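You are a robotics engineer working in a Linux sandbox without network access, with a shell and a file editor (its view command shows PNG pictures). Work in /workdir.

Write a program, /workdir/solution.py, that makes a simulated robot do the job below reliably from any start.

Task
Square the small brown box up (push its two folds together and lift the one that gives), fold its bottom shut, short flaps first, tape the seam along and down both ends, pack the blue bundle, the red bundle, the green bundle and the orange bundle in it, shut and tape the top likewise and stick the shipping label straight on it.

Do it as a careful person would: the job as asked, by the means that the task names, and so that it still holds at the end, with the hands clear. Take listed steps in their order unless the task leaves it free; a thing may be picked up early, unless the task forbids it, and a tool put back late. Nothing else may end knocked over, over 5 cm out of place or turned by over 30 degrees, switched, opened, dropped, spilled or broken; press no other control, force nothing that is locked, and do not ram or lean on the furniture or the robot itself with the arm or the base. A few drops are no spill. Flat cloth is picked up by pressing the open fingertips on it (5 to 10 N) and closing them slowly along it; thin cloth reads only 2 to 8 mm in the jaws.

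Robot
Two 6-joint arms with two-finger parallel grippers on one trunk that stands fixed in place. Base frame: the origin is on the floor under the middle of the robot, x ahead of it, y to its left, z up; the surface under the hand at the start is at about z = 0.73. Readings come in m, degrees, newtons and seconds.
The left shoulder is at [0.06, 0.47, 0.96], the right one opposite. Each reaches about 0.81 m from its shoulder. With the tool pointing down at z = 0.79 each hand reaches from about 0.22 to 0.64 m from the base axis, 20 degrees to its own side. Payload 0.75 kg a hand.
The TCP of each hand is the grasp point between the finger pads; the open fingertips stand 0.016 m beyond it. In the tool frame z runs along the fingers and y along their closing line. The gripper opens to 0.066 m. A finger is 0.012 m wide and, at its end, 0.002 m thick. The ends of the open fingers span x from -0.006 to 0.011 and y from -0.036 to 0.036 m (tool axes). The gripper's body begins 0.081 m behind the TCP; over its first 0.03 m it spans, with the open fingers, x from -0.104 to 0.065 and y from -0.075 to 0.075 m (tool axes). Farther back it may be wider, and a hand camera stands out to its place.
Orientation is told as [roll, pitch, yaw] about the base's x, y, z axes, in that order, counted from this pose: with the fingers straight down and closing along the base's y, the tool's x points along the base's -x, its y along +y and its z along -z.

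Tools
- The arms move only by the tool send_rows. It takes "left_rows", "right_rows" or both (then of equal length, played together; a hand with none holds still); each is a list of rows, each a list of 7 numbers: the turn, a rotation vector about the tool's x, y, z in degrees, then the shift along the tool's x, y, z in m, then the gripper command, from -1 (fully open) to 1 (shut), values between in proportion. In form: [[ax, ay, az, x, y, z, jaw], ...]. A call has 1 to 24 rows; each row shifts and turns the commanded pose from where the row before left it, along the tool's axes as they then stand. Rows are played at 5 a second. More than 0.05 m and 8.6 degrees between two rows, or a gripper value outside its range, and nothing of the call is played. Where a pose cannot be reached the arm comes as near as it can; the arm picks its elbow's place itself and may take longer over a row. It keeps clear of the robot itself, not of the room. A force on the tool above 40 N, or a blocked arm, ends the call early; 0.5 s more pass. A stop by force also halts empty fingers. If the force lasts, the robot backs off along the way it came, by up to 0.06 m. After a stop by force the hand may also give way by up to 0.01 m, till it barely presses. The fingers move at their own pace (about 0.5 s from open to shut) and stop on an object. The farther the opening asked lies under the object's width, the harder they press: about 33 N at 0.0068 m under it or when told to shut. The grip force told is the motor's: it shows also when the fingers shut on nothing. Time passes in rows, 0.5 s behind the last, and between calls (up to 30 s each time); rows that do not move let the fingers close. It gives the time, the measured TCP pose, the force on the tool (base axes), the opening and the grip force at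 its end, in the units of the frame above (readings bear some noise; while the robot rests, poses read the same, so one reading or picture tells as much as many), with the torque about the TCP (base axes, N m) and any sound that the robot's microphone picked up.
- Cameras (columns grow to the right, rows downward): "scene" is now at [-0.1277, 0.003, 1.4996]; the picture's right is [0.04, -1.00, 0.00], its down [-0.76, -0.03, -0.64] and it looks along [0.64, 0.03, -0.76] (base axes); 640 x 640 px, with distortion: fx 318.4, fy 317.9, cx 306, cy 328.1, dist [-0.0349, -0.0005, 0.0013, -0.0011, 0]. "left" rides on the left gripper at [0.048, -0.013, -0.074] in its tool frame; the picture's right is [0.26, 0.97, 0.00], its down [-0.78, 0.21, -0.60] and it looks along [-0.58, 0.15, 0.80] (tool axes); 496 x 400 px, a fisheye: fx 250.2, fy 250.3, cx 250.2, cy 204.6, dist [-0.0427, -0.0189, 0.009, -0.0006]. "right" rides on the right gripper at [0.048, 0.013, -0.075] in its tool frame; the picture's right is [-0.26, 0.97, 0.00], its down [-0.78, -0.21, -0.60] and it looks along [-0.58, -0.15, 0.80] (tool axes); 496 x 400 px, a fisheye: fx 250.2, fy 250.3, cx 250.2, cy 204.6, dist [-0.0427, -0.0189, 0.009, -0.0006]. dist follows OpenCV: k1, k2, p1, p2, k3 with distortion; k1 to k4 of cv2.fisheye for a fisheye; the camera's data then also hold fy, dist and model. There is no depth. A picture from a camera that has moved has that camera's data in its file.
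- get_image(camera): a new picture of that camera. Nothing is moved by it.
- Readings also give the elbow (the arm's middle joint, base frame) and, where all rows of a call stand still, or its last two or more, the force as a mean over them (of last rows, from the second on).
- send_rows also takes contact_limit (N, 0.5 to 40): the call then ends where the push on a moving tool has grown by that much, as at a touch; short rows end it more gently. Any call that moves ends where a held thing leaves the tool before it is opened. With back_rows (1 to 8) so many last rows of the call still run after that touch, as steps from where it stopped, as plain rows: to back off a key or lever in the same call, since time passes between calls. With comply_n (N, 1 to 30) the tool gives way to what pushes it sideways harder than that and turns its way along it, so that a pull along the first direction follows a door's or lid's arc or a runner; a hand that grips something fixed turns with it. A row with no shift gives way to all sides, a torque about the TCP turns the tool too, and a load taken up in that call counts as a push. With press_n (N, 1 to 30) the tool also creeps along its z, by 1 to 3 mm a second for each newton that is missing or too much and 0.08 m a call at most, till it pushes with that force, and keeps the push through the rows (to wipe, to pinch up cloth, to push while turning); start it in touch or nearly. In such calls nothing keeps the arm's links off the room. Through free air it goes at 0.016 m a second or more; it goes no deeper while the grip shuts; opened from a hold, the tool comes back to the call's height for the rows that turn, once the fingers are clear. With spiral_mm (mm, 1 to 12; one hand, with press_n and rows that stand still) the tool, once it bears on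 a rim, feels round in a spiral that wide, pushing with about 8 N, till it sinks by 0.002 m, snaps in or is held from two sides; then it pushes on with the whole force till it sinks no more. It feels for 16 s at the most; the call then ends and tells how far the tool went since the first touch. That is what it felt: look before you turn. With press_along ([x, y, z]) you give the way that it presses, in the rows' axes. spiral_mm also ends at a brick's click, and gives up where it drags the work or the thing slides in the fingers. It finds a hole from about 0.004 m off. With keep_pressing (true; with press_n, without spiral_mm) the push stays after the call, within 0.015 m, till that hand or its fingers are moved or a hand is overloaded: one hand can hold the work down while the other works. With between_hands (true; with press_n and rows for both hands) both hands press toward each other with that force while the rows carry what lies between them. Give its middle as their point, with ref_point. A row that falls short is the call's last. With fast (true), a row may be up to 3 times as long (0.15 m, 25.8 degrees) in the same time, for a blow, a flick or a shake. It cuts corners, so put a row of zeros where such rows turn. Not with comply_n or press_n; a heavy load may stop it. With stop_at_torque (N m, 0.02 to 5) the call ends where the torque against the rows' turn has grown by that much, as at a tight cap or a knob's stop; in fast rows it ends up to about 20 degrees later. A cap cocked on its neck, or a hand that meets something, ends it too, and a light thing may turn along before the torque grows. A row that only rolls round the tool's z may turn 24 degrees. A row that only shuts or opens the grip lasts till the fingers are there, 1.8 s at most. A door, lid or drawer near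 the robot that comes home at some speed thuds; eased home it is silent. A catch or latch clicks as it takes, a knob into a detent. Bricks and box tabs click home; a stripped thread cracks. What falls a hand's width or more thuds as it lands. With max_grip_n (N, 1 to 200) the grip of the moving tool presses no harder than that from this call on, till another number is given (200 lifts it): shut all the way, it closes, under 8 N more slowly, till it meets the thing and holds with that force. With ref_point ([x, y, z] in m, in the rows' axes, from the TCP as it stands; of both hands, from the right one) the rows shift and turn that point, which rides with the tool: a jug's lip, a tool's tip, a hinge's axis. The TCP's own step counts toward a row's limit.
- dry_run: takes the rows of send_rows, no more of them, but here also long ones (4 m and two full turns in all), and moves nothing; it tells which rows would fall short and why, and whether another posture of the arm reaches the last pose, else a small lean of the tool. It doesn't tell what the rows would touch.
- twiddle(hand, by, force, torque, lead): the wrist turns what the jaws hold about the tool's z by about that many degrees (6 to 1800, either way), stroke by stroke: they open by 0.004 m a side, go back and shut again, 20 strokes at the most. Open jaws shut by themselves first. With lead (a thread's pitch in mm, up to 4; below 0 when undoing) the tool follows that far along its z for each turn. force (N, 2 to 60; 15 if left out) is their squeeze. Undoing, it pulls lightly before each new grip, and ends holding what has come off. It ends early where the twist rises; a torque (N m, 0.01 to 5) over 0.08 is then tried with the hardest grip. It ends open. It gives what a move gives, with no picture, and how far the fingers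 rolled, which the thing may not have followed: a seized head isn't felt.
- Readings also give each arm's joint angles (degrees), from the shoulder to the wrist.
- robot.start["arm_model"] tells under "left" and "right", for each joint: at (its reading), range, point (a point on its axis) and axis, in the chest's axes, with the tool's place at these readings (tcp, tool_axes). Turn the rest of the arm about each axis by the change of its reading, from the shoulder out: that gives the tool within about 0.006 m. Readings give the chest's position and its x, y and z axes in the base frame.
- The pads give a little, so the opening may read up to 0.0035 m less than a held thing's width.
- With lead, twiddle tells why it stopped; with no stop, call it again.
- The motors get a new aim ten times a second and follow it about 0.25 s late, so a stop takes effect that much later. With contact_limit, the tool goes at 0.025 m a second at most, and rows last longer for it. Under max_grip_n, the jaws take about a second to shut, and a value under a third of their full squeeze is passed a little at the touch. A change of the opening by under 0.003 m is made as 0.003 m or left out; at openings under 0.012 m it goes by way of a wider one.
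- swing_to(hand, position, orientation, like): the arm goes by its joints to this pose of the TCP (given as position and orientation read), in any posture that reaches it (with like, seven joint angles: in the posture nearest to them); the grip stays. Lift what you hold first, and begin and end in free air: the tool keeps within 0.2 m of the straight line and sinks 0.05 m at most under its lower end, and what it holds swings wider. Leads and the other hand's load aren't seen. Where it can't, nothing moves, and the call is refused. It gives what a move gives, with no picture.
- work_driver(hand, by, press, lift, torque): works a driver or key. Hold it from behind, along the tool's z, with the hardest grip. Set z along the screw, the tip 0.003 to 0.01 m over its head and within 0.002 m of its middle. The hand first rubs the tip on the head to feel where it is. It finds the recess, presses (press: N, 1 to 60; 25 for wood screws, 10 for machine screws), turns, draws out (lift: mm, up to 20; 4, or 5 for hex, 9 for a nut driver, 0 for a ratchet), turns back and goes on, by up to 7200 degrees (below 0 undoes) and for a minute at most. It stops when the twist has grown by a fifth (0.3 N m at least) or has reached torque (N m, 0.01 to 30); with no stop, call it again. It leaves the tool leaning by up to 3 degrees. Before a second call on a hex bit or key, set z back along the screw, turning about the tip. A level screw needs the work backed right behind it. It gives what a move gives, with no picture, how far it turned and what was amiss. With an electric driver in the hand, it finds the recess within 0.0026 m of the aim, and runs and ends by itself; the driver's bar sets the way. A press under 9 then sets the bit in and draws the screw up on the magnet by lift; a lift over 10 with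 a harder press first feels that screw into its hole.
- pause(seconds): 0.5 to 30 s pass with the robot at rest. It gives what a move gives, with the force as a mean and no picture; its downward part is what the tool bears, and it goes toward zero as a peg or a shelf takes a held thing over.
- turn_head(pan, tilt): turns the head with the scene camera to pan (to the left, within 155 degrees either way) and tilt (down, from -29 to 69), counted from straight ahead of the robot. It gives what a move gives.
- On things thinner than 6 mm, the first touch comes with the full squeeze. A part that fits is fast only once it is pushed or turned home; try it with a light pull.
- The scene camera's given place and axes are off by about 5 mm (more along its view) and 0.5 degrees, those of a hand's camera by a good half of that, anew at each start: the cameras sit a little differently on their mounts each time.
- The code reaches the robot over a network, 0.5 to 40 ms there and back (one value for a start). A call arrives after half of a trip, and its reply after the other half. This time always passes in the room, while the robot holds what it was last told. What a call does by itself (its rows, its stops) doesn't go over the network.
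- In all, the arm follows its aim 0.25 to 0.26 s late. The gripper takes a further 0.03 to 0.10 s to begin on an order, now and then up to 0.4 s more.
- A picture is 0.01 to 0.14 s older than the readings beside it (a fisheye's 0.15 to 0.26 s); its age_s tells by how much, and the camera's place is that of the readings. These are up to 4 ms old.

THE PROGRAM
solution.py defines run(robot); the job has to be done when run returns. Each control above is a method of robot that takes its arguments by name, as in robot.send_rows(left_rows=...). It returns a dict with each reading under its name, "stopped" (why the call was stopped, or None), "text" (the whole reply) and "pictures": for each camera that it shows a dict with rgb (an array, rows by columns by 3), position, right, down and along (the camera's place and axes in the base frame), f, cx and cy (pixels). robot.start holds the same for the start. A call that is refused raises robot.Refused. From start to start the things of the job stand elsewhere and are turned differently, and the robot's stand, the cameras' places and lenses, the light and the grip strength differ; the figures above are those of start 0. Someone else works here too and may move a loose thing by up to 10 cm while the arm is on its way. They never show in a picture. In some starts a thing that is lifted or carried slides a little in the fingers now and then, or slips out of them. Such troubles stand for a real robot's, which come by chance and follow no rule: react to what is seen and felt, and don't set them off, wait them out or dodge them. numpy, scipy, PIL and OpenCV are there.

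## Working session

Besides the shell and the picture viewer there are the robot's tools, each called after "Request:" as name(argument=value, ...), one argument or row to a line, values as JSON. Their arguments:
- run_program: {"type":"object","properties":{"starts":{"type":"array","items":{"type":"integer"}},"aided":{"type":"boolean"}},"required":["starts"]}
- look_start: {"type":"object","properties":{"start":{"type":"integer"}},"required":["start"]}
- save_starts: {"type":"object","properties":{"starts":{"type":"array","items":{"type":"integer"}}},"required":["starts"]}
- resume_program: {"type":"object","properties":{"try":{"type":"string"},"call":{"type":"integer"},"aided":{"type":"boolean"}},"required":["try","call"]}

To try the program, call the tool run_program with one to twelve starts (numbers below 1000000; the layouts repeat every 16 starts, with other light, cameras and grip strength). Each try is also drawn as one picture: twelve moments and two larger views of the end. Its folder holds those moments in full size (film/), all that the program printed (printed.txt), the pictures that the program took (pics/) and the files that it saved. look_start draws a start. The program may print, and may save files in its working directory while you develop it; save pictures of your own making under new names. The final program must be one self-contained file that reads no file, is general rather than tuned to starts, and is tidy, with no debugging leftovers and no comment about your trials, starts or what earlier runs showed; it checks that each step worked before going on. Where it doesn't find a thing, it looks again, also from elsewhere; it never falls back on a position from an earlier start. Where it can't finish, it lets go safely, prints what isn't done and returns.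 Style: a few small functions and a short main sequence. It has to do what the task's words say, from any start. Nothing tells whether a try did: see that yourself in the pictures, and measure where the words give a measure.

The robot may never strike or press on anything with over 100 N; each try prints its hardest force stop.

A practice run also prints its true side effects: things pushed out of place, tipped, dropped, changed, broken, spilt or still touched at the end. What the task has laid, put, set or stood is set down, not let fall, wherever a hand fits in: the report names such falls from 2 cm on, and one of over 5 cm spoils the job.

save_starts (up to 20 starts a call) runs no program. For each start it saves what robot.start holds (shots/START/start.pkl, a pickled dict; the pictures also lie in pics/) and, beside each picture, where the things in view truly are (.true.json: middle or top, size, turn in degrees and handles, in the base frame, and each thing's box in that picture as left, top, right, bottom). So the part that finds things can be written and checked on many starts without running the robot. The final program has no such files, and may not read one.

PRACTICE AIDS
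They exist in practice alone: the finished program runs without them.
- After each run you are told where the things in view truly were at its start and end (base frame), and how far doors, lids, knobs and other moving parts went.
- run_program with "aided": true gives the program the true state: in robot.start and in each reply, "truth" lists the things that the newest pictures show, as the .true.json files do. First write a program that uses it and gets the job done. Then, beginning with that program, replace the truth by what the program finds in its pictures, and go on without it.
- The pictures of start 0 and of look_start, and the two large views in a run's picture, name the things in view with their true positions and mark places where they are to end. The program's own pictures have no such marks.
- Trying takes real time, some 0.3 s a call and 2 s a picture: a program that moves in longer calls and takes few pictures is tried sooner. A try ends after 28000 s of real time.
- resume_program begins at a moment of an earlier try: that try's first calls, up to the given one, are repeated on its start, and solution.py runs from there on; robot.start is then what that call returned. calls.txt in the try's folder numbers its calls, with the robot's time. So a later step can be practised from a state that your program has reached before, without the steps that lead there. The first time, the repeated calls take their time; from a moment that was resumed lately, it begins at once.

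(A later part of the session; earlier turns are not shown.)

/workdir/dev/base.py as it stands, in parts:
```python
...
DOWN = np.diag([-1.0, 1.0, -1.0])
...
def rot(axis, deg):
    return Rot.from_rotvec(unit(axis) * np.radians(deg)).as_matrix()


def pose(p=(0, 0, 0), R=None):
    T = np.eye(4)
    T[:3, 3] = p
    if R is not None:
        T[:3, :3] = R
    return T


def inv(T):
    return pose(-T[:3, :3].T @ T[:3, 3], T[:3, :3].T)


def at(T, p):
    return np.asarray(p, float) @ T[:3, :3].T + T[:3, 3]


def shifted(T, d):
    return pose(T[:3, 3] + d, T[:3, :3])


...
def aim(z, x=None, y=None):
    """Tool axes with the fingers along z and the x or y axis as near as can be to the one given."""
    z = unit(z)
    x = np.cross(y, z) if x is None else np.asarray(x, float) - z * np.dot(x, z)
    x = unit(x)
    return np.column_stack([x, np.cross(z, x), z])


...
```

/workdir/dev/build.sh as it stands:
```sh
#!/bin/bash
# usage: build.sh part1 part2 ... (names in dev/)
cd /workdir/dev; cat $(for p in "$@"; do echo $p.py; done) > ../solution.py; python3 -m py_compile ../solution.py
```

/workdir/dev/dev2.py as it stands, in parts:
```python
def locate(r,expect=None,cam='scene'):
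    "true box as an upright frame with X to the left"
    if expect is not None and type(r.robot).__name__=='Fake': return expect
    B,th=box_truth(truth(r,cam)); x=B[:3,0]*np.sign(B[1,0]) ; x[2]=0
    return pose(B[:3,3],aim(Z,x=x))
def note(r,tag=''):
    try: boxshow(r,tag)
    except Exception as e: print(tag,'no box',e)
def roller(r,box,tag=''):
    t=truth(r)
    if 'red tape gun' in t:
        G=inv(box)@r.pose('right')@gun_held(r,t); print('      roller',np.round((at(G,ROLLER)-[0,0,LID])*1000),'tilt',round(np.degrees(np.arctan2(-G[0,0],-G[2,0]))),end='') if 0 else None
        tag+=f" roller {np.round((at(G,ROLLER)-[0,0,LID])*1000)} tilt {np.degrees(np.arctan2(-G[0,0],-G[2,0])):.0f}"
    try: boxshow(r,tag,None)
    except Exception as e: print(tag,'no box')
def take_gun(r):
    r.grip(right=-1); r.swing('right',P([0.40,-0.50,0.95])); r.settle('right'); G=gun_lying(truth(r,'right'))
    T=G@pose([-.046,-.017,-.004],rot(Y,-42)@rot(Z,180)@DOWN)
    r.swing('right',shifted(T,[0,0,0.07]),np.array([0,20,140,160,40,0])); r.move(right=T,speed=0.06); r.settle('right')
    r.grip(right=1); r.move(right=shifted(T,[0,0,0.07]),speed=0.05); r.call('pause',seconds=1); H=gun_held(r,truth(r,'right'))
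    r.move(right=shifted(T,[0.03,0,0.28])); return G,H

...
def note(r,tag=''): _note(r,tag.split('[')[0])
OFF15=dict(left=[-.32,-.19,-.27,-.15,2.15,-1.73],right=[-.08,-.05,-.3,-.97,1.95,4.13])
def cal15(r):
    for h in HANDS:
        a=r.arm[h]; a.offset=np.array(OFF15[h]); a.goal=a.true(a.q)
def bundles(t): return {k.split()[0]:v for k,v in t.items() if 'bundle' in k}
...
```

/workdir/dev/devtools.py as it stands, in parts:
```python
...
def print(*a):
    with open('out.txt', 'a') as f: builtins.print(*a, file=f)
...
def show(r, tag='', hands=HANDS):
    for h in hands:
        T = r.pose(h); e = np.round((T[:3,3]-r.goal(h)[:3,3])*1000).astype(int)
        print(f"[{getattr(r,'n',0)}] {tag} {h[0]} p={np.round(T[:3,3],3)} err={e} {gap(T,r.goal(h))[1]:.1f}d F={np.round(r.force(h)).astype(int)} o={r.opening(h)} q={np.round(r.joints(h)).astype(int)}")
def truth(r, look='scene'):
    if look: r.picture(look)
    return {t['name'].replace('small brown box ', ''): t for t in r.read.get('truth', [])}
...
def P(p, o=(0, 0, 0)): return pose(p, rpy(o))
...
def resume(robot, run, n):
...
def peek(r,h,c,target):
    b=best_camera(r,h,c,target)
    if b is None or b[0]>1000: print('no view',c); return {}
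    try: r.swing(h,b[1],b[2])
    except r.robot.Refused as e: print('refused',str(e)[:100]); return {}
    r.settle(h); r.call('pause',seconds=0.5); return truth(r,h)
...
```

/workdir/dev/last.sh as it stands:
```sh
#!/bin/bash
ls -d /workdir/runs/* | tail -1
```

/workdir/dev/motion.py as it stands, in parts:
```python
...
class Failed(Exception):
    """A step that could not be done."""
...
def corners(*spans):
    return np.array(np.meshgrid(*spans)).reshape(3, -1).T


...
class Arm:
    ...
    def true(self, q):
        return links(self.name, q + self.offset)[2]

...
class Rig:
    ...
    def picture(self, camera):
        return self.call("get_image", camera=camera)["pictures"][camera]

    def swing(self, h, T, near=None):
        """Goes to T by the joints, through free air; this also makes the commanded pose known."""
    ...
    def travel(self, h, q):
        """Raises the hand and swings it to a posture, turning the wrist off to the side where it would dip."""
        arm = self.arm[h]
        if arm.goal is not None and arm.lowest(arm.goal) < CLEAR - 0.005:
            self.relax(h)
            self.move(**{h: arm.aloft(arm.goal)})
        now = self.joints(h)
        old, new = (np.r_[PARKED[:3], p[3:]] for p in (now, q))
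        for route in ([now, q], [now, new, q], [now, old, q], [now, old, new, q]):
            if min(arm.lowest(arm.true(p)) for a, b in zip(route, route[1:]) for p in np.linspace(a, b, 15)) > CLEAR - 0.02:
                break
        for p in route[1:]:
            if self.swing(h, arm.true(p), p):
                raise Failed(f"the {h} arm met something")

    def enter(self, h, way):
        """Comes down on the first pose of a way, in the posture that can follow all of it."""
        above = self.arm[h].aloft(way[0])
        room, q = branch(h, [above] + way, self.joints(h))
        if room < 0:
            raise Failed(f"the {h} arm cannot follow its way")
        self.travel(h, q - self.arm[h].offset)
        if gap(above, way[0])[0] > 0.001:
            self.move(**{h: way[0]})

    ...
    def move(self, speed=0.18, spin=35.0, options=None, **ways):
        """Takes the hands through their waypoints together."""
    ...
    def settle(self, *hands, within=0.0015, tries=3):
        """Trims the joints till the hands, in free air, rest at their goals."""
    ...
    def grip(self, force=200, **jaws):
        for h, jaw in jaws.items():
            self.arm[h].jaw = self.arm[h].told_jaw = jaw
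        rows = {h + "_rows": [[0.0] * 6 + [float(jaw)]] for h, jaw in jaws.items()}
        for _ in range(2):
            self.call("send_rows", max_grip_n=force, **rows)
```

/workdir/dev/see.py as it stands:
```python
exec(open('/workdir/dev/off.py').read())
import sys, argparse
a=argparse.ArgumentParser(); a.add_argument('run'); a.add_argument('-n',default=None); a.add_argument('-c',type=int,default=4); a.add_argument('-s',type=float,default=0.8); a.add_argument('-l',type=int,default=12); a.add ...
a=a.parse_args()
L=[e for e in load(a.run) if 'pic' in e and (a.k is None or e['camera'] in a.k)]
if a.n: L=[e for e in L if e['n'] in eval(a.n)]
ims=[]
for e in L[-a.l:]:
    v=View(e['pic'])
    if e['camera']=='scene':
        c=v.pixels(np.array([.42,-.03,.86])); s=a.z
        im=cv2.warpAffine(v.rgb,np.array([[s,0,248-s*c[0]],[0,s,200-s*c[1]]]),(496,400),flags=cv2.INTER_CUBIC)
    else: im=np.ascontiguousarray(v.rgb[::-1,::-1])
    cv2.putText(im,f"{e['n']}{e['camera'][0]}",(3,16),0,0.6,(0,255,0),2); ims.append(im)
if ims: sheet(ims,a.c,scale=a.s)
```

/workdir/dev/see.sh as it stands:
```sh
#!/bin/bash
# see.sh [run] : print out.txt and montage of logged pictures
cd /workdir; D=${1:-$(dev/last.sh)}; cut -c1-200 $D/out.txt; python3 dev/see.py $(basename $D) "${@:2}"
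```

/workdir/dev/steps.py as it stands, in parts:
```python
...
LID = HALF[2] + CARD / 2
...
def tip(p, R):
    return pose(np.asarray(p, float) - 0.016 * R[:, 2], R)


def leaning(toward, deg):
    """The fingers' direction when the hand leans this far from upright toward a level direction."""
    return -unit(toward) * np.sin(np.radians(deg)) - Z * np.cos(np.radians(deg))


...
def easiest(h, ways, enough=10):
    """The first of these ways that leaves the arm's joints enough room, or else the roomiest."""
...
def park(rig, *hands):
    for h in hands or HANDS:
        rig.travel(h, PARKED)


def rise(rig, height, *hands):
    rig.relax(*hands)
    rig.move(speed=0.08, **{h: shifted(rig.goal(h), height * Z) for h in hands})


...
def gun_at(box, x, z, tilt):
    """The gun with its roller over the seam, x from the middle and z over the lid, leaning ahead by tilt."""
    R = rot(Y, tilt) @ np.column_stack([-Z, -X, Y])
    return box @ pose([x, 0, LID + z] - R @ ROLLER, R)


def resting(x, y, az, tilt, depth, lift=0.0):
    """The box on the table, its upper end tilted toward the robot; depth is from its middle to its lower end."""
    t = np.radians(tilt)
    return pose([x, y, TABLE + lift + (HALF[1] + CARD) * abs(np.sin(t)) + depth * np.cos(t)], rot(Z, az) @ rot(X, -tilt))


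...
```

Request:
resume_program(
  try="060_start15",
  call=670,
  aided=true,
)

```text
start 15: the program ran to its end; ended at 695 s after 67 calls; force stops 0; side effects: none; picture: runs/061_start15/film.png
truly, at the start (base frame, m): small brown box middle [0.446, 0.022, 0.732], turned -90.0 degrees; blue bundle middle [0.291, 0.351, 0.78], turned -101.0 degrees; small brown box inside top [0.391, 0.022, 0.816], turned -90.0 degrees; red bundle middle [0.411, 0.281, 0.78], turned -86.0 degrees; green bundle middle [0.484, 0.33, 0.78], turned -79.0 degrees; orange bundle middle [0.586, 0.354, 0.78], turned 112.0 degrees; shipping label middle [0.521, -0.34, 0.805], turned -90.0 degrees; small brown box left bottom flap middle [0.347, 0.05, 0.739], turned to 0.0 degrees (shut 90.0, open 0.0); small brown box front bottom flap middle [0.343, 0.022, 0.732], turned to 0.0 degrees (shut 90.0, open 0.0); small brown box left wall middle [0.446, 0.05, 0.739], turned to 2.0 degrees (shut 90.0, open 0.0); small brown box back bottom flap middle [0.343, -0.142, 0.741], turned to 0.0 degrees (shut 90.0, open 0.0); small brown box back wall middle [0.446, -0.142, 0.741], turned to 178.0 degrees (shut 90.0, open 0.0); small brown box left top flap middle [0.545, 0.05, 0.739], turned to 0.0 degrees (shut 90.0, open 0.0); small brown box front top flap middle [0.549, 0.022, 0.732], turned to 0.0 degrees (shut 90.0, open 0.0); small brown box back top flap middle [0.549, -0.142, 0.741], turned to 0.0 degrees (shut 90.0, open 0.0); leaflet middle [0.735, -0.06, 0.863], turned -90.0 degrees
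truly, at the end (base frame, m): small brown box middle [0.431, -0.002, 0.792], turned -32.0 degrees; blue bundle middle [0.466, -0.121, 0.787], turned 59.0 degrees; red bundle middle [0.435, -0.1, 0.787], turned 59.0 degrees; orange bundle middle [0.382, -0.075, 0.784], turned -122.0 degrees; shipping label middle [0.521, -0.34, 0.805], turned -90.0 degrees; small brown box back top flap middle [0.364, -0.12, 0.878], turned to 52.9 degrees (shut 90.0, open 0.0); small brown box back wall middle [0.346, -0.148, 0.792], turned to 92.1 degrees (shut 90.0, open 0.0); small brown box right top flap middle [0.447, -0.114, 0.85], turned to 88.8 degrees (shut 90.0, open 0.0); label feeder middle [0.547, -0.34, 0.767], turned -90.0 degrees; small brown box left top flap middle [0.33, -0.036, 0.85], turned to 88.8 degrees (shut 90.0, open 0.0); small brown box front top flap middle [0.413, -0.03, 0.878], turned to 52.8 degrees (shut 90.0, open 0.0); small brown box right wall middle [0.483, -0.135, 0.792], turned to 87.9 degrees (shut 90.0, open 0.0); red tape gun middle [0.465, -0.488, 0.759], turned 2.0 degrees; small brown box back bottom flap middle [0.368, -0.112, 0.732], turned to 90.0 degrees (shut 90.0, open 0.0); small brown box right bottom flap middle [0.447, -0.114, 0.735], turned to 89.7 degrees (shut 90.0, open 0.0); small brown box left wall middle [0.294, -0.015, 0.792], turned to 87.9 degrees (shut 90.0, open 0.0)
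truly, parts that move: small brown box left bottom flap turns from 90 (shut) to 0 (open) degrees: 0 at the start, 0 to 89.9 on the way, 89.8 at the end; small brown box front bottom flap turns from 90 (shut) to 0 (open) degrees: 0 at the start, 0 to 90.2 on the way, 90.1 at the end; small brown box left wall turns from 90 (shut) to 0 (open) degrees: 2 at the start, 2 to 87.9 on the way, 87.9 at the end; small brown box back bottom flap turns from 90 (shut) to 0 (open) degrees: 0 at the start, 0 to 90.2 on the way, 90 at the end; small brown box back wall turns from 90 (shut) to 0 (open) degrees: 178 at the start, 92.1 to 178 on the way, 92.1 at the end; small brown box left top flap turns from 90 (shut) to 0 (open) degrees: 0 at the start, -0.6 to 93.3 on the way, 88.8 at the end; small brown box front top flap turns from 90 (shut) to 0 (open) degrees: 0 at the start, 0 to 90.3 on the way, 52.8 at the end; small brown box back top flap turns from 90 (shut) to 0 (open) degrees: 0 at the start, 0 to 90.3 on the way, 52.9 at the end
```

```bash
cd /workdir; cut -c1-170 $(ls -d runs/* | tail -1)/out.txt
```

```text
[672] span [ 0.384 -0.081  0.792] az144   Bt1 ft1 lt93 rt98 l[ 3 -1  5] r[ 10 -11   3]
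[-0.0148  0.0374  0.0685]
[674] span [ 0.383 -0.081  0.792] az144   Bt1 ft1 lt93 rt98 l[ 3 -1  5] r[ 6 -5  2]
[-0.0074  0.0353  0.068 ]
[676] span [ 0.383 -0.081  0.792] az144   Bt1 ft1 lt93 rt98 l[ 3 -1  5] r[ 6 -5  2]
[-0.0073  0.0352  0.068 ]
[678] span [ 0.383 -0.081  0.792] az144   Bt1 ft1 lt93 rt98 l[ 3 -1  5] r[ 6 -4  2]
[-0.0072  0.0351  0.068 ]
[680] pressed [ 0.383 -0.081  0.792] az144   Bt1 ft1 lt93 rt98 l[ 3 -1  5] r[ 6 -5  2]
[682] left off [ 0.383 -0.081  0.792] az144   Bt1 ft1 lt93 rt98 l[-3 -1  1] r[ 6 -5  2]
1 [[ 0.97 -0.   -0.26]
 [-0.25  0.26 -0.93]] (np.float64(34.553289726421745), array([50.3593, 25.1788, 72.0263, 12.1388, 65.1866,  8.5739]))
-1 [[-0.97  0.    0.26]
 [-0.25  0.26 -0.93]] (np.float64(7.182387950050497), array([  50.5283,   24.0388,   74.1538, -167.8176,  -64.186 ,    8.5249]))
[687] -10 [ 0.383 -0.081  0.792] az144   Bt1 ft1 lt93 rt98 l[1 0 1] r[ 6 -5  2]
[689] 3 [ 0.383 -0.081  0.792] az144   Bt1 ft2 lt93 rt98 l[ 0 -1 -1] r[ 6 -5  2]
[691] 10 [ 0.383 -0.081  0.792] az144   Bt1 ft9 lt93 rt98 l[ 0 -1 -1] r[ 6 -5  2]
[693] 18 [ 0.383 -0.081  0.792] az144   Bt1 ft15 lt93 rt98 l[1 1 0] r[ 6 -5  2]
[695] 28 [ 0.383 -0.081  0.792] az144   Bt1 ft25 lt93 rt98 l[2 1 0] r[ 6 -5  2]
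[697] 38 [ 0.383 -0.081  0.792] az144   Bt1 ft40 lt93 rt98 l[-1 -1 -1] r[ 6 -5  2]
[699] 50 [ 0.383 -0.081  0.792] az144   Bt1 ft52 lt93 rt98 l[ 1  0 -1] r[ 6 -5  2]
[701] 62 [ 0.383 -0.081  0.792] az144   Bt1 ft64 lt93 rt98 l[ 1  1 -1] r[ 6 -5  2]
[703] right off [ 0.383 -0.081  0.792] az144   Bt1 ft65 lt89 rt87 l[ 1  1 -1] r[ 2 -1  1]
[708] -10 [ 0.383 -0.081  0.792] az144   Bt1 ft66 lt89 rt87 l[ 0  0 -2] r[1 2 1]
[710] 3 [ 0.383 -0.081  0.792] az144   Bt4 ft66 lt89 rt87 l[ 0  0 -2] r[-1 -1 -2]
[712] 10 [ 0.384 -0.08   0.792] az144   Bt11 ft66 lt89 rt88 l[ 0  1 -2] r[ 0 -1 -2]
[714] 18 [ 0.387 -0.077  0.792] az146   Bt13 ft68 lt89 rt88 l[ 0  2 -4] r[ 2 -3  0]
[716] 28 [ 0.388 -0.075  0.792] az148   Bt20 ft69 lt89 rt88 l[ 0  2 -4] r[ 3 -4  2]
[718] 38 [ 0.388 -0.075  0.792] az148   Bt33 ft69 lt89 rt88 l[ 0  2 -5] r[ 3 -1  2]
[720] 50 [ 0.388 -0.075  0.792] az148   Bt46 ft69 lt89 rt89 l[ 0  2 -5] r[3 0 2]
[722] 62 [ 0.388 -0.075  0.792] az148   Bt59 ft69 lt89 rt89 l[ 0  2 -5] r[2 0 2]
[724] 70 [ 0.388 -0.075  0.792] az148   Bt70 ft74 lt89 rt89 l[-3 -1  0] r[0 1 1]
[726] 80 [ 0.388 -0.075  0.792] az148   Bt84 ft85 lt90 rt90 l[-6 -3 -1] r[-2  1 -1]
[728] 88 [ 0.388 -0.075  0.792] az148   Bt90 ft90 lt90 rt90 l[-7 -3  1] r[-1  2  1]
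[730] 97 [ 0.388 -0.075  0.792] az148   Bt90 ft90 lt90 rt90 l[-6 -3  8] r[-1  2  9]
[737] done [ 0.388 -0.075  0.792] az148   Bt53 ft53 lt89 rt89 l[0 1 0] r[0 0 0] b[-90  -3  -5]y1t0 r[-53  -4  -5]y1t0 g[71  0 -5]y0t0 o[ 6  3 -8]y0t0
```

```bash
cd /workdir
cat >> dev/steps.py <<'EOF'


GUN_GRIP = pose([-0.046, -0.017, -0.004], rot(Y, -42) @ rot(Z, 180) @ DOWN)
STROKE = [(-0.128, -0.054, -10, 9, 0, 0.008), (-0.128, -0.01, -10, 9, 0, 0.04), (-0.128, -0.008, -10, 0, 0, 0.004), (-0.128, 0.017, -10, 0, 0, 0.04),
          (-0.104, 0.017, -10, 0, 0, 0.04), (-0.104, 0.0115, -10, 1, -9, 0.01), (0.0, 0.0115, -10, 1, -9, 0.04),
          (0.05, 0.0115, 15, 1, -9, 0.04), (0.105, 0.0115, 50, 1, -9, 0.04), (0.132, 0.0115, 66, 1, -9, 0.04), (0.128, -0.01, 66, -9, -1, 0.02),
          (0.128, -0.055, 66, -9, -1, 0.04), (0.128, -0.055, 58, -9, -1, 0.04), (0.132, -0.055, 50, -9, -1, 0.04), (0.138, -0.055, 42, -5, 0, 0.04),
          (0.15, -0.055, 40, 0, 0, 0.04), (0.17, -0.045, 40, 0, 0, 0.04), (0.18, 0.03, 30, 0, 0, 0.04)]


def tape(rig, box, held):
    """Runs the gun up one end, along the seam and down the other end, while the left hand keeps the flaps shut."""
    def roll(points):
        for x, z, tilt, ahead, up, speed in points:
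            rig.arm["right"].load = box[:3, :3] @ [ahead, 0, up]
            rig.move(speed=speed, spin=20, right=gun_at(box, x, z, tilt) @ inv(held))
            roller(rig, box, str((x, z, tilt)))

    def beside(flip, aside):
        R = rot(box[:3, 1], aside) @ aim(leaning(-box[:3, 1], 27), y=flip * box[:3, 1])
        return [tip(at(box, [x, -0.07, LID + z]), R) for x, z in ((0.085, 0.04), (0.05, 0.02), (0.05, 0))]
    lead_in = [gun_at(box, *p) @ inv(held) for p in ((-0.16, 0.02, -10), (-0.15, -0.055, -10))]
    rig.enter("right", lead_in + [gun_at(box, *p[:3]) @ inv(held) for p in STROKE[3::3]])
    astride = [tip(at(box, [0.085, 0, LID + z]), aim(leaning(box[:3, 0], 25), x=box[:3, 0])) for z in (0.08, -0.002)]
    rig.grip(left=-1)
    rig.enter("left", astride)
    rig.settle("left")
    rig.arm["left"].load = -12 * Z
    rig.move(speed=0.05, left=astride[1])
    rig.move(speed=0.06, right=lead_in[1])
    rig.settle("right")
    roll(STROKE[:7])
    rise(rig, 0.05, "left")
    way = easiest("left", (beside(flip, aside) for aside in (10, 15, 20) for flip in (-1, 1)))
    rig.arm["left"].jaw = 0.8
    rig.move(speed=0.06, left=way)
    rig.arm["left"].load = -14 * Z
    rig.move(left=way[-1])
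    roll(STROKE[7:])
    rise(rig, 0.06, "left")
EOF
cat > dev/e34.py <<'EOF'
def run(robot):
    r = resume(robot,'061',737); want=resting(.388,-.075,148,0,.0645)
    G,H=take_gun(r); print(H); box=locate(r,want); r.mem=dict(G=G,H=H,box=box); r.picture('right')
    tape(r,box,H); park(r,'left'); note(r,'taped')
    T=G@inv(H)
    r.move(right=[gun_at(box,.1,.08,10)@inv(H),gun_at(box,-.16,.08,-10)@inv(H)])
    r.swing('right',shifted(T,[0.03,0,0.28]),np.array([0,20,140,160,40,0])); r.move(right=shifted(T,[0,0,0.04]))
    r.settle('right'); r.move(right=shifted(T,[0,0,-.004]),speed=0.03)
    r.grip(right=-1); r.move(right=T@pose([0,0,-0.07]),speed=0.06); print(truth(r,'right').get('red tape gun'))
    park(r,'right'); note(r)
    for c,o in (([.40,-.34,.93],(0,-20,0)),([.42,-.34,.86],(0,-45,0))):
        r.swing('right',P(c,o)); r.settle('right'); t=truth(r,'right')
    print([v for k,v in t.items() if 'label' in k])
EOF
dev/build.sh base motion devtools steps dev2 e34; python3 dev/fake.py 061 737
```

```text
dry ok: calls 99 time 108
```

Request:
resume_program(
  try="061_start15",
  call=737,
  aided=true,
)

```text
start 15: the program crashed; ended at 781 s after 75 calls; force stops 0; side effects: ship gun is still touched; picture: runs/062_start15/film.png
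truly, at the start (base frame, m): small brown box middle [0.446, 0.022, 0.732], turned -90.0 degrees; blue bundle middle [0.291, 0.351, 0.78], turned -101.0 degrees; small brown box inside top [0.391, 0.022, 0.816], turned -90.0 degrees; red bundle middle [0.411, 0.281, 0.78], turned -86.0 degrees; green bundle middle [0.484, 0.33, 0.78], turned -79.0 degrees; orange bundle middle [0.586, 0.354, 0.78], turned 112.0 degrees; shipping label middle [0.521, -0.34, 0.805], turned -90.0 degrees; small brown box left bottom flap middle [0.347, 0.05, 0.739], turned to 0.0 degrees (shut 90.0, open 0.0); small brown box front bottom flap middle [0.343, 0.022, 0.732], turned to 0.0 degrees (shut 90.0, open 0.0); small brown box left wall middle [0.446, 0.05, 0.739], turned to 2.0 degrees (shut 90.0, open 0.0); small brown box back bottom flap middle [0.343, -0.142, 0.741], turned to 0.0 degrees (shut 90.0, open 0.0); small brown box back wall middle [0.446, -0.142, 0.741], turned to 178.0 degrees (shut 90.0, open 0.0); small brown box left top flap middle [0.545, 0.05, 0.739], turned to 0.0 degrees (shut 90.0, open 0.0); small brown box front top flap middle [0.549, 0.022, 0.732], turned to 0.0 degrees (shut 90.0, open 0.0); small brown box back top flap middle [0.549, -0.142, 0.741], turned to 0.0 degrees (shut 90.0, open 0.0); leaflet middle [0.735, -0.06, 0.863], turned -90.0 degrees
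truly, at the end (base frame, m): small brown box middle [0.431, -0.002, 0.792], turned -32.0 degrees; red bundle middle [0.435, -0.1, 0.787], turned 59.0 degrees; orange bundle middle [0.382, -0.075, 0.783], turned -122.0 degrees; shipping label middle [0.521, -0.34, 0.805], turned -90.0 degrees; red tape gun middle [0.587, -0.199, 1.065], turned 150.0 degrees; small brown box right top flap middle [0.447, -0.114, 0.849], turned to 90.0 degrees (shut 90.0, open 0.0); small brown box right wall middle [0.483, -0.135, 0.792], turned to 87.9 degrees (shut 90.0, open 0.0); small brown box back top flap middle [0.368, -0.112, 0.853], turned to 90.2 degrees (shut 90.0, open 0.0); small brown box front top flap middle [0.409, -0.038, 0.853], turned to 90.2 degrees (shut 90.0, open 0.0); leaflet middle [0.735, -0.06, 0.863], turned -90.0 degrees; label feeder middle [0.547, -0.34, 0.767], turned -90.0 degrees; small brown box left top flap middle [0.33, -0.037, 0.849], turned to 90.0 degrees (shut 90.0, open 0.0); small brown box back wall middle [0.346, -0.148, 0.792], turned to 92.1 degrees (shut 90.0, open 0.0); small brown box left wall middle [0.294, -0.015, 0.792], turned to 87.9 degrees (shut 90.0, open 0.0)
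truly, parts that move: small brown box left bottom flap turns from 90 (shut) to 0 (open) degrees: 0 at the start, 0 to 0 on the way, 0 at the end; small brown box front bottom flap turns from 90 (shut) to 0 (open) degrees: 0 at the start, 0 to 90.1 on the way, 90 at the end; small brown box left wall turns from 90 (shut) to 0 (open) degrees: 2 at the start, 2 to 87.9 on the way, 87.9 at the end; small brown box back bottom flap turns from 90 (shut) to 0 (open) degrees: 0 at the start, 0 to 90.1 on the way, 90 at the end; small brown box back wall turns from 90 (shut) to 0 (open) degrees: 178 at the start, 92.1 to 178 on the way, 92.1 at the end; small brown box left top flap turns from 90 (shut) to 0 (open) degrees: 0 at the start, 0 to 93.3 on the way, 90 at the end; small brown box front top flap turns from 90 (shut) to 0 (open) degrees: 0 at the start, 0 to 90.3 on the way, 90.2 at the end; small brown box back top flap turns from 90 (shut) to 0 (open) degrees: 0 at the start, 0 to 90.3 on the way, 90.2 at the end
Traceback (most recent call last):
  File "solution.py", line 777, in run
    r.swing('right',shifted(T,[0.03,0,0.28]),np.array([0,20,140,160,40,0])); r.move(right=shifted(T,[0,0,0.04]))
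    ~~~~~~~^^^^^^^^^^^^^^^^^^^^^^^^^^^^^^^^^^^^^^^^^^^^^^^^^^^^^^^^^^^^^^^^
  File "solution.py", line 265, in swing
    return self.call("swing_to", hand=h, position=arm.told[:3, 3].tolist(), orientation=angles(arm.told[:3, :3]).tolist(),
           ~~~~~~~~~^^^^^^^^^^^^^^^^^^^^^^^^^^^^^^^^^^^^^^^^^^^^^^^^^^^^^^^^^^^^^^^^^^^^^^^^^^^^^^^^^^^^^^^^^^^^^^^^^^^^^^
  File "solution.py", line 379, in _logged
    reply = _call(self, name, **args)
  File "solution.py", line 231, in call
    reply = getattr(self.robot, name)(**args)
Refused: it found no way there; nothing moved
```

```bash
cd /workdir; dev/see.sh "" -l 4 -s 1 -c 2 | sed 's/Z=\[.*th=8[0-9.]*//' | cut -c1-170
```

```text
[[ 0.6229 -0.      0.7823  0.0364]
 [-0.     -1.     -0.     -0.0204]
 [ 0.7823 -0.     -0.6229  0.0352]
 [ 0.      0.      0.      1.    ]]
   SOUND 768 ['heard: rip']
[769] (-0.128, -0.054, -10) roller [-121.   -5.  -50.] tilt -9 box=[ 0.388 -0.075  0.792] az=148  Bt90 ft90 lt90 rt90 | l[0 2 6] r[-6 10  3]
   SOUND 770 ['heard: rip']
[771] (-0.128, -0.01, -10) roller [-119.   -5.   -9.] tilt -9 box=[ 0.388 -0.075  0.792] az=148  Bt90 ft90 lt90 rt90 | l[0 2 6] r[-8 12  0]
[773] (-0.128, -0.008, -10) roller [-126.   -3.   -6.] tilt -10 box=[ 0.388 -0.075  0.792] az=148  Bt90 ft90 lt90 rt90 | l[0 2 6] r[-2  2  1]
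[775] (-0.128, 0.017, -10) roller [-126.   -2.   17.] tilt -10 box=[ 0.388 -0.075  0.792] az=148  Bt90 ft90 lt90 rt90 | l[0 2 6] r[-2  1 -2]
[777] (-0.104, 0.017, -10) roller [-107.   -1.   18.] tilt -10 box=[ 0.388 -0.075  0.792] az=148  Bt90 ft90 lt90 rt90 | l[0 2 6] r[ 2 -2  0]
   SOUND 778 ['heard: rip']
[779] (-0.104, 0.0115, -10) roller [-107.    2.   14.] tilt -10 box=[ 0.388 -0.075  0.792] az=148  Bt90 ft90 lt90 rt90 | l[0 2 6] r[ 1 -3  1]
   SOUND 780 ['heard: rip, rip']
[781] (0.0, 0.0115, -10) roller [ 3.  2. 12.] tilt -10 box=[ 0.388 -0.075  0.792] az=148  Bt90 ft90 lt90 rt90 | l[1 2 6] r[-1 -2 -1]
   SOUND 785 ['heard: rip, rip']
[786] (0.05, 0.0115, 15) roller [53. -0. 13.] tilt 14 box=[ 0.388 -0.075  0.792] az=148  Bt90 ft90 lt90 rt90 | l[1 0 4] r[ 1 -1  3]
   SOUND 787 ['heard: rip, rip']
[788] (0.105, 0.0115, 50) roller [109.   7.   5.] tilt 49 box=[ 0.388 -0.075  0.792] az=148  Bt90 ft90 lt90 rt90 | l[1 0 4] r[ 0 -1 -6]
[790] (0.132, 0.0115, 66) roller [141.   9. -18.] tilt 64 box=[ 0.388 -0.075  0.792] az=148  Bt90 ft90 lt90 rt90 | l[1 0 4] r[ -5  -3 -19]
   SOUND 791 ['heard: rip']
[792] (0.128, -0.01, 66) roller [124.   3. -26.] tilt 64 box=[ 0.388 -0.075  0.792] az=148  Bt90 ft90 lt90 rt90 | l[1 0 4] r[11 -4 -5]
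   SOUND 793 ['heard: rip, snap, rip']
[794] (0.128, -0.055, 66) roller [123.   4. -70.] tilt 64 box=[ 0.388 -0.075  0.792] az=148  Bt90 ft90 lt90 rt90 | l[1 0 4] r[12 -4 -3]
[796] (0.128, -0.055, 58) roller [119.   4. -68.] tilt 56 box=[ 0.388 -0.075  0.792] az=148  Bt90 ft90 lt90 rt90 | l[1 0 4] r[15 -6 -3]
[798] (0.132, -0.055, 50) roller [119.   3. -66.] tilt 49 box=[ 0.388 -0.075  0.792] az=148  Bt90 ft90 lt90 rt90 | l[1 0 4] r[20 -7 -3]
   SOUND 799 ['heard: snap']
[800] (0.138, -0.055, 42) roller [125.   1. -61.] tilt 41 box=[ 0.388 -0.075  0.792] az=148  Bt90 ft90 lt90 rt90 | l[1 0 4] r[19 -7  0]
[802] (0.15, -0.055, 40) roller [156.   5. -62.] tilt 39 box=[ 0.388 -0.075  0.792] az=148  Bt90 ft90 lt90 rt90 | l[1 0 4] r[ 1 -1 -1]
[804] (0.17, -0.045, 40) roller [177.   3. -50.] tilt 39 box=[ 0.388 -0.075  0.792] az=148  Bt90 ft90 lt90 rt90 | l[1 0 4] r[ 0 -1  1]
[806] (0.18, 0.03, 30) roller [189.   2.  23.] tilt 29 box=[ 0.388 -0.075  0.792] az=148  Bt90 ft90 lt90 rt90 | l[1 0 4] r[-1 -1 -2]
[810] taped [ 0.388 -0.075  0.792] az148   Bt90 ft90 lt90 rt90 l[0 0 1] r[-1 -1  1]
```

View /tmp/m.png

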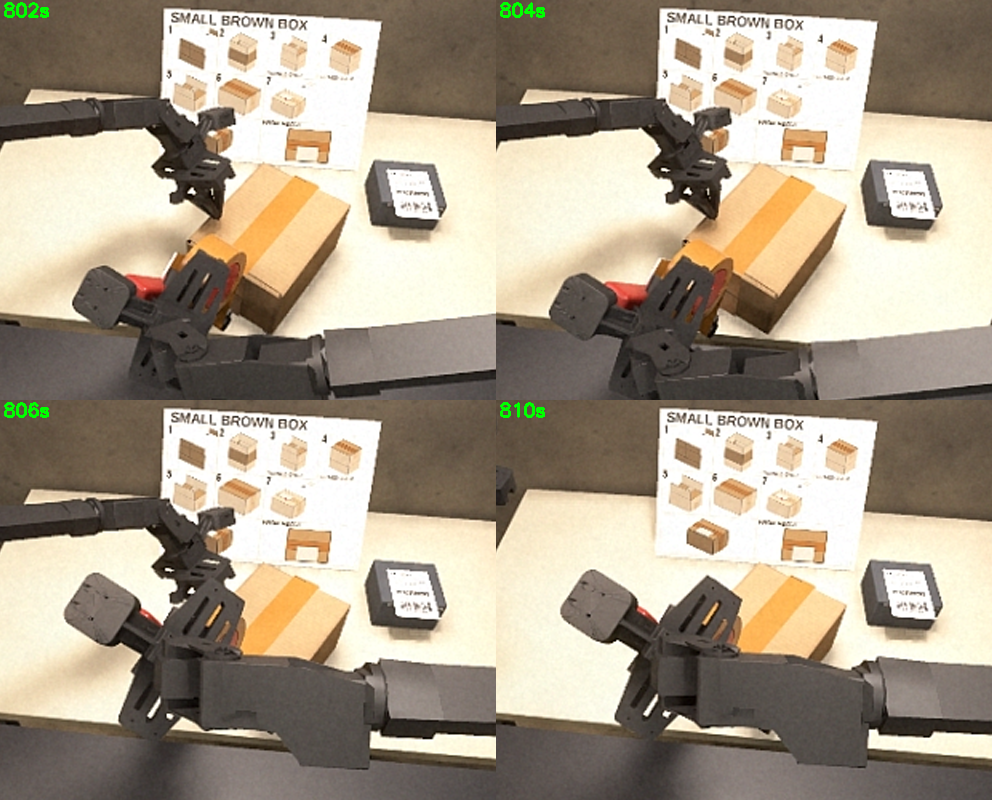

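```bash
cd /workdir
grep -n "" runs/062_start15/calls.txt | sed -n '1,3p;25,34p' | cut -c1-120
cat > dev/e35.py <<'EOF'
def run(robot):
    r = resume(robot,'062',810); G,H,box=(r.mem[k] for k in ('G','H','box')); T=G@inv(H)
    r.arm['right'].held=at(H,corners((-.155,.155),(-.065,.065),(-.03,.03)))
    r.move(right=gun_at(box,.05,.10,10)@inv(H)); show(r,'',['right'])
    r.enter('right',[shifted(T,[0,0,0.06]),T]); show(r,'',['right'])
    r.settle('right'); r.move(right=shifted(T,[0,0,-.004]),speed=0.03)
    r.grip(right=-1); r.move(right=T@pose([0,0,-0.07]),speed=0.06); print(truth(r,'right').get('red tape gun')); r.arm['right'].held=np.zeros((0,3))
    park(r,'right'); note(r)
    peek(r,'right',at(box,[-0.26,0,.14]),at(box,[-0.11,0,0.02])); park(r,'right')
    peek(r,'left',at(box,[0.23,0,.14]),at(box,[0.11,0,0.02])); park(r,'left')
    for c,o in (([.40,-.34,.93],(0,-20,0)),([.38,-.34,.85],(0,-45,0))):
        r.enter('right',[P(c,o)]); r.settle('right'); t=truth(r,'right')
    print([v for k,v in t.items() if 'label' in k])
EOF
dev/build.sh base motion devtools steps dev2 e35; python3 dev/fake.py 062 810; cat /tmp/fake/out.txt | cut -c1-150
```

```text
1:1 1.1 s swing_to
2:2 3.2 s swing_to
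3:3 5.3 s send_rows
25:25 22.9 s get_image
26:26 24.3 s send_rows
27:27 24.3 s get_image
28:28 24.4 s get_image
29:29 25.7 s send_rows
30:30 28.2 s send_rows
31:31 28.9 s send_rows
32:32 29.7 s send_rows
33:33 30.4 s send_rows
34:34 31.2 s send_rows
dry ok: calls 45 time 50
[811]  r p=[ 0.347 -0.047  1.179] err=[ 0 -6 32] 4.1d F=[ 0  3 -8] o=0.0 q=[59  5 72 -9 59 -4]
[815]  r p=[ 0.418 -0.513  0.816] err=[ 2 -3  3] 0.9d F=[ 0  3 -8] o=0.0 q=[-13  16 152 163  39   0]
{'name': 'red tape gun', 'centre': [0.209, 0.039, 1.027], 'size': [0.307, 0.125, 0.058], 'yaw': -35.0, 'tilt': 89, 'foot_top_z': [0.861, 1.193], 'hand
[826]  [ 0.388 -0.075  0.792] az148   Bt90 ft90 lt90 rt90 l[ 0 -1  1] r[2 2 7]
[{'name': 'shipping label', 'centre': [0.521, -0.34, 0.805], 'size': [0.076, 0.114, 0.0], 'yaw': -90.0, 'tilt': 0, 'foot_top_z': [0.804, 0.806]}, {'na
```

Request:
resume_program(
  try="062_start15",
  call=810,
  aided=true,
)

```text
start 15: the program crashed; ended at 780 s after 3 calls; force stops 0; side effects: ship gun is still touched; picture: runs/063_start15/film.png
truly, at the start (base frame, m): small brown box middle [0.446, 0.022, 0.732], turned -90.0 degrees; blue bundle middle [0.291, 0.351, 0.78], turned -101.0 degrees; small brown box inside top [0.391, 0.022, 0.816], turned -90.0 degrees; red bundle middle [0.411, 0.281, 0.78], turned -86.0 degrees; green bundle middle [0.484, 0.33, 0.78], turned -79.0 degrees; orange bundle middle [0.586, 0.354, 0.78], turned 112.0 degrees; shipping label middle [0.521, -0.34, 0.805], turned -90.0 degrees; small brown box left bottom flap middle [0.347, 0.05, 0.739], turned to 0.0 degrees (shut 90.0, open 0.0); small brown box front bottom flap middle [0.343, 0.022, 0.732], turned to 0.0 degrees (shut 90.0, open 0.0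); small brown box left wall middle [0.446, 0.05, 0.739], turned to 2.0 degrees (shut 90.0, open 0.0); small brown box back bottom flap middle [0.343, -0.142, 0.741], turned to 0.0 degrees (shut 90.0, open 0.0); small brown box back wall middle [0.446, -0.142, 0.741], turned to 178.0 degrees (shut 90.0, open 0.0); small brown box left top flap middle [0.545, 0.05, 0.739], turned to 0.0 degrees (shut 90.0, open 0.0); small brown box front top flap middle [0.549, 0.022, 0.732], turned to 0.0 degrees (shut 90.0, open 0.0); small brown box back top flap middle [0.549, -0.142, 0.741], turned to 0.0 degrees (shut 90.0, open 0.0); leaflet middle [0.735, -0.06, 0.863], turned -90.0 degrees
truly, at the end (base frame, m): small brown box middle [0.431, -0.002, 0.792], turned -32.0 degrees; shipping label middle [0.521, -0.34, 0.805], turned -90.0 degrees; red tape gun middle [0.369, -0.061, 1.121], turned -49.0 degrees; small brown box front top flap middle [0.409, -0.038, 0.853], turned to 90.2 degrees (shut 90.0, open 0.0); small brown box left top flap middle [0.33, -0.037, 0.849], turned to 90.0 degrees (shut 90.0, open 0.0); small brown box back top flap middle [0.368, -0.112, 0.853], turned to 90.2 degrees (shut 90.0, open 0.0); small brown box right top flap middle [0.447, -0.114, 0.849], turned to 90.0 degrees (shut 90.0, open 0.0); small brown box left wall middle [0.294, -0.015, 0.792], turned to 87.9 degrees (shut 90.0, open 0.0); small brown box back wall middle [0.346, -0.148, 0.792], turned to 92.1 degrees (shut 90.0, open 0.0); small brown box right wall middle [0.483, -0.135, 0.792], turned to 87.9 degrees (shut 90.0, open 0.0)
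truly, parts that move: small brown box left bottom flap turns from 90 (shut) to 0 (open) degrees: 0 at the start, 0 to 0 on the way, 0 at the end; small brown box front bottom flap turns from 90 (shut) to 0 (open) degrees: 0 at the start, 0 to 0 on the way, 0 at the end; small brown box left wall turns from 90 (shut) to 0 (open) degrees: 2 at the start, 2 to 87.9 on the way, 87.9 at the end; small brown box back bottom flap turns from 90 (shut) to 0 (open) degrees: 0 at the start, 0 to 0 on the way, 0 at the end; small brown box back wall turns from 90 (shut) to 0 (open) degrees: 178 at the start, 92.1 to 178 on the way, 92.1 at the end; small brown box left top flap turns from 90 (shut) to 0 (open) degrees: 0 at the start, 0 to 90 on the way, 90 at the end; small brown box front top flap turns from 90 (shut) to 0 (open) degrees: 0 at the start, 0 to 90.3 on the way, 90.2 at the end; small brown box back top flap turns from 90 (shut) to 0 (open) degrees: 0 at the start, 0 to 90.3 on the way, 90.2 at the end
Traceback (most recent call last):
  File "solution.py", line 775, in run
    r.enter('right',[shifted(T,[0,0,0.06]),T]); show(r,'',['right'])
    ~~~~~~~^^^^^^^^^^^^^^^^^^^^^^^^^^^^^^^^^^^
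  File "solution.py", line 289, in enter
    self.travel(h, q - self.arm[h].offset)
    ~~~~~~~~~~~^^^^^^^^^^^^^^^^^^^^^^^^^^^
  File "solution.py", line 280, in travel
    if self.swing(h, arm.true(p), p):
       ~~~~~~~~~~^^^^^^^^^^^^^^^^^^^
  File "solution.py", line 265, in swing
    return self.call("swing_to", hand=h, position=arm.told[:3, 3].tolist(), orientation=angles(arm.told[:3, :3]).tolist(),
           ~~~~~~~~~^^^^^^^^^^^^^^^^^^^^^^^^^^^^^^^^^^^^^^^^^^^^^^^^^^^^^^^^^^^^^^^^^^^^^^^^^^^^^^^^^^^^^^^^^^^^^^^^^^^^^^
  File "solution.py", line 379, in _logged
    reply = _call(self, name, **args)
  File "solution.py", line 231, in call
    reply = getattr(self.robot, name)(**args)
Refused: it found no way there; nothing moved
```

```bash
cd /workdir; dev/see.sh "" -l 6 -s 1 -c 3 | cut -c1-330
```

```text
[811]  r p=[ 0.351 -0.045  1.147] err=[ 5 -4  0] 0.9d F=[  1   1 -10] o=0.0223 q=[59  7 74 -9 60 -4]
```

View /tmp/m.png

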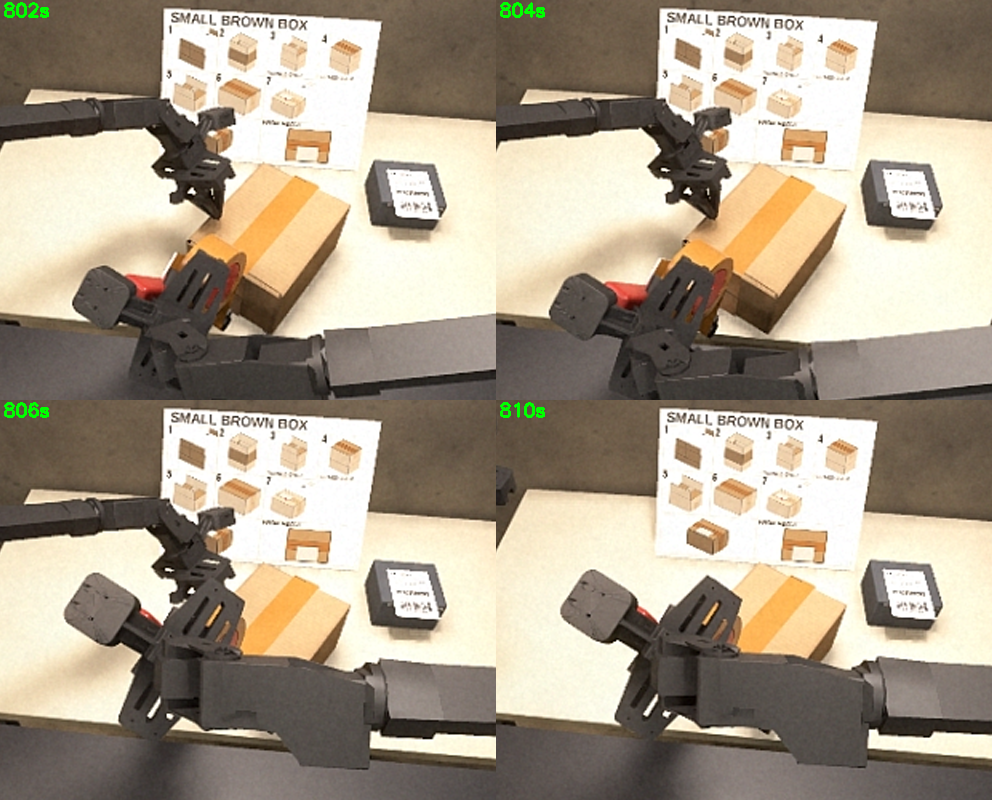

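```bash
cd /workdir; python3 - <<'EOF'
s=open('dev/motion.py').read()
old=s[s.index("        for p in route[1:]:\n            if self.swing"):s.index("    def enter(self")]
new='''        for a, b in zip(route, route[1:]):
            for p in np.linspace(a, b, int(np.abs(b - a)[:5].max() / 65) + 2)[1:]:
                if self.swing(h, arm.true(p), p):
                    raise Failed(f"the {h} arm met something")

'''
s=s.replace(old,new)
open('dev/motion.py','w').write(s)
EOF
dev/build.sh base motion devtools steps dev2 e35; python3 dev/fake.py 062 810
```

```text
dry ok: calls 47 time 54
```

Request:
resume_program(
  try="062_start15",
  call=810,
  aided=true,
)

```text
start 15: the program crashed; ended at 780 s after 3 calls; force stops 0; side effects: ship gun is still touched; picture: runs/064_start15/film.png
truly, at the start (base frame, m): small brown box middle [0.446, 0.022, 0.732], turned -90.0 degrees; blue bundle middle [0.291, 0.351, 0.78], turned -101.0 degrees; small brown box inside top [0.391, 0.022, 0.816], turned -90.0 degrees; red bundle middle [0.411, 0.281, 0.78], turned -86.0 degrees; green bundle middle [0.484, 0.33, 0.78], turned -79.0 degrees; orange bundle middle [0.586, 0.354, 0.78], turned 112.0 degrees; shipping label middle [0.521, -0.34, 0.805], turned -90.0 degrees; small brown box left bottom flap middle [0.347, 0.05, 0.739], turned to 0.0 degrees (shut 90.0, open 0.0); small brown box front bottom flap middle [0.343, 0.022, 0.732], turned to 0.0 degrees (shut 90.0, open 0.0); small brown box left wall middle [0.446, 0.05, 0.739], turned to 2.0 degrees (shut 90.0, open 0.0); small brown box back bottom flap middle [0.343, -0.142, 0.741], turned to 0.0 degrees (shut 90.0, open 0.0); small brown box back wall middle [0.446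, -0.142, 0.741], turned to 178.0 degrees (shut 90.0, open 0.0); small brown box left top flap middle [0.545, 0.05, 0.739], turned to 0.0 degrees (shut 90.0, open 0.0); small brown box front top flap middle [0.549, 0.022, 0.732], turned to 0.0 degrees (shut 90.0, open 0.0); small brown box back top flap middle [0.549, -0.142, 0.741], turned to 0.0 degrees (shut 90.0, open 0.0); leaflet middle [0.735, -0.06, 0.863], turned -90.0 degrees
truly, at the end (base frame, m): small brown box middle [0.431, -0.002, 0.792], turned -32.0 degrees; shipping label middle [0.521, -0.34, 0.805], turned -90.0 degrees; red tape gun middle [0.369, -0.061, 1.121], turned -49.0 degrees; small brown box front top flap middle [0.409, -0.038, 0.853], turned to 90.2 degrees (shut 90.0, open 0.0); small brown box left top flap middle [0.33, -0.037, 0.849], turned to 90.0 degrees (shut 90.0, open 0.0); small brown box back top flap middle [0.368, -0.112, 0.853], turned to 90.2 degrees (shut 90.0, open 0.0); small brown box right top flap middle [0.447, -0.114, 0.849], turned to 90.0 degrees (shut 90.0, open 0.0); small brown box left wall middle [0.294, -0.015, 0.792], turned to 87.9 degrees (shut 90.0, open 0.0); small brown box back wall middle [0.346, -0.148, 0.792], turned to 92.1 degrees (shut 90.0, open 0.0); small brown box right wall middle [0.483, -0.135, 0.792], turned to 87.9 degrees (shut 90.0, open 0.0)
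truly, parts that move: small brown box left bottom flap turns from 90 (shut) to 0 (open) degrees: 0 at the start, 0 to 0 on the way, 0 at the end; small brown box front bottom flap turns from 90 (shut) to 0 (open) degrees: 0 at the start, 0 to 0 on the way, 0 at the end; small brown box left wall turns from 90 (shut) to 0 (open) degrees: 2 at the start, 2 to 87.9 on the way, 87.9 at the end; small brown box back bottom flap turns from 90 (shut) to 0 (open) degrees: 0 at the start, 0 to 0 on the way, 0 at the end; small brown box back wall turns from 90 (shut) to 0 (open) degrees: 178 at the start, 92.1 to 178 on the way, 92.1 at the end; small brown box left top flap turns from 90 (shut) to 0 (open) degrees: 0 at the start, 0 to 90 on the way, 90 at the end; small brown box front top flap turns from 90 (shut) to 0 (open) degrees: 0 at the start, 0 to 90.2 on the way, 90.2 at the end; small brown box back top flap turns from 90 (shut) to 0 (open) degrees: 0 at the start, 0 to 90.2 on the way, 90.2 at the end
Traceback (most recent call last):
  File "solution.py", line 776, in run
    r.enter('right',[shifted(T,[0,0,0.06]),T]); show(r,'',['right'])
    ~~~~~~~^^^^^^^^^^^^^^^^^^^^^^^^^^^^^^^^^^^
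  File "solution.py", line 290, in enter
    self.travel(h, q - self.arm[h].offset)
    ~~~~~~~~~~~^^^^^^^^^^^^^^^^^^^^^^^^^^^
  File "solution.py", line 281, in travel
    if self.swing(h, arm.true(p), p):
       ~~~~~~~~~~^^^^^^^^^^^^^^^^^^^
  File "solution.py", line 265, in swing
    return self.call("swing_to", hand=h, position=arm.told[:3, 3].tolist(), orientation=angles(arm.told[:3, :3]).tolist(),
           ~~~~~~~~~^^^^^^^^^^^^^^^^^^^^^^^^^^^^^^^^^^^^^^^^^^^^^^^^^^^^^^^^^^^^^^^^^^^^^^^^^^^^^^^^^^^^^^^^^^^^^^^^^^^^^^
  File "solution.py", line 380, in _logged
    reply = _call(self, name, **args)
  File "solution.py", line 231, in call
    reply = getattr(self.robot, name)(**args)
Refused: it found no way there; nothing moved
```

```bash
cd /workdir; dev/see.sh "" -l 6 -s 1 -c 3 | cut -c1-330
```

```text
[811]  r p=[ 0.351 -0.045  1.147] err=[ 5 -4  0] 0.9d F=[  1   1 -10] o=0.0223 q=[59  7 74 -9 60 -4]
```

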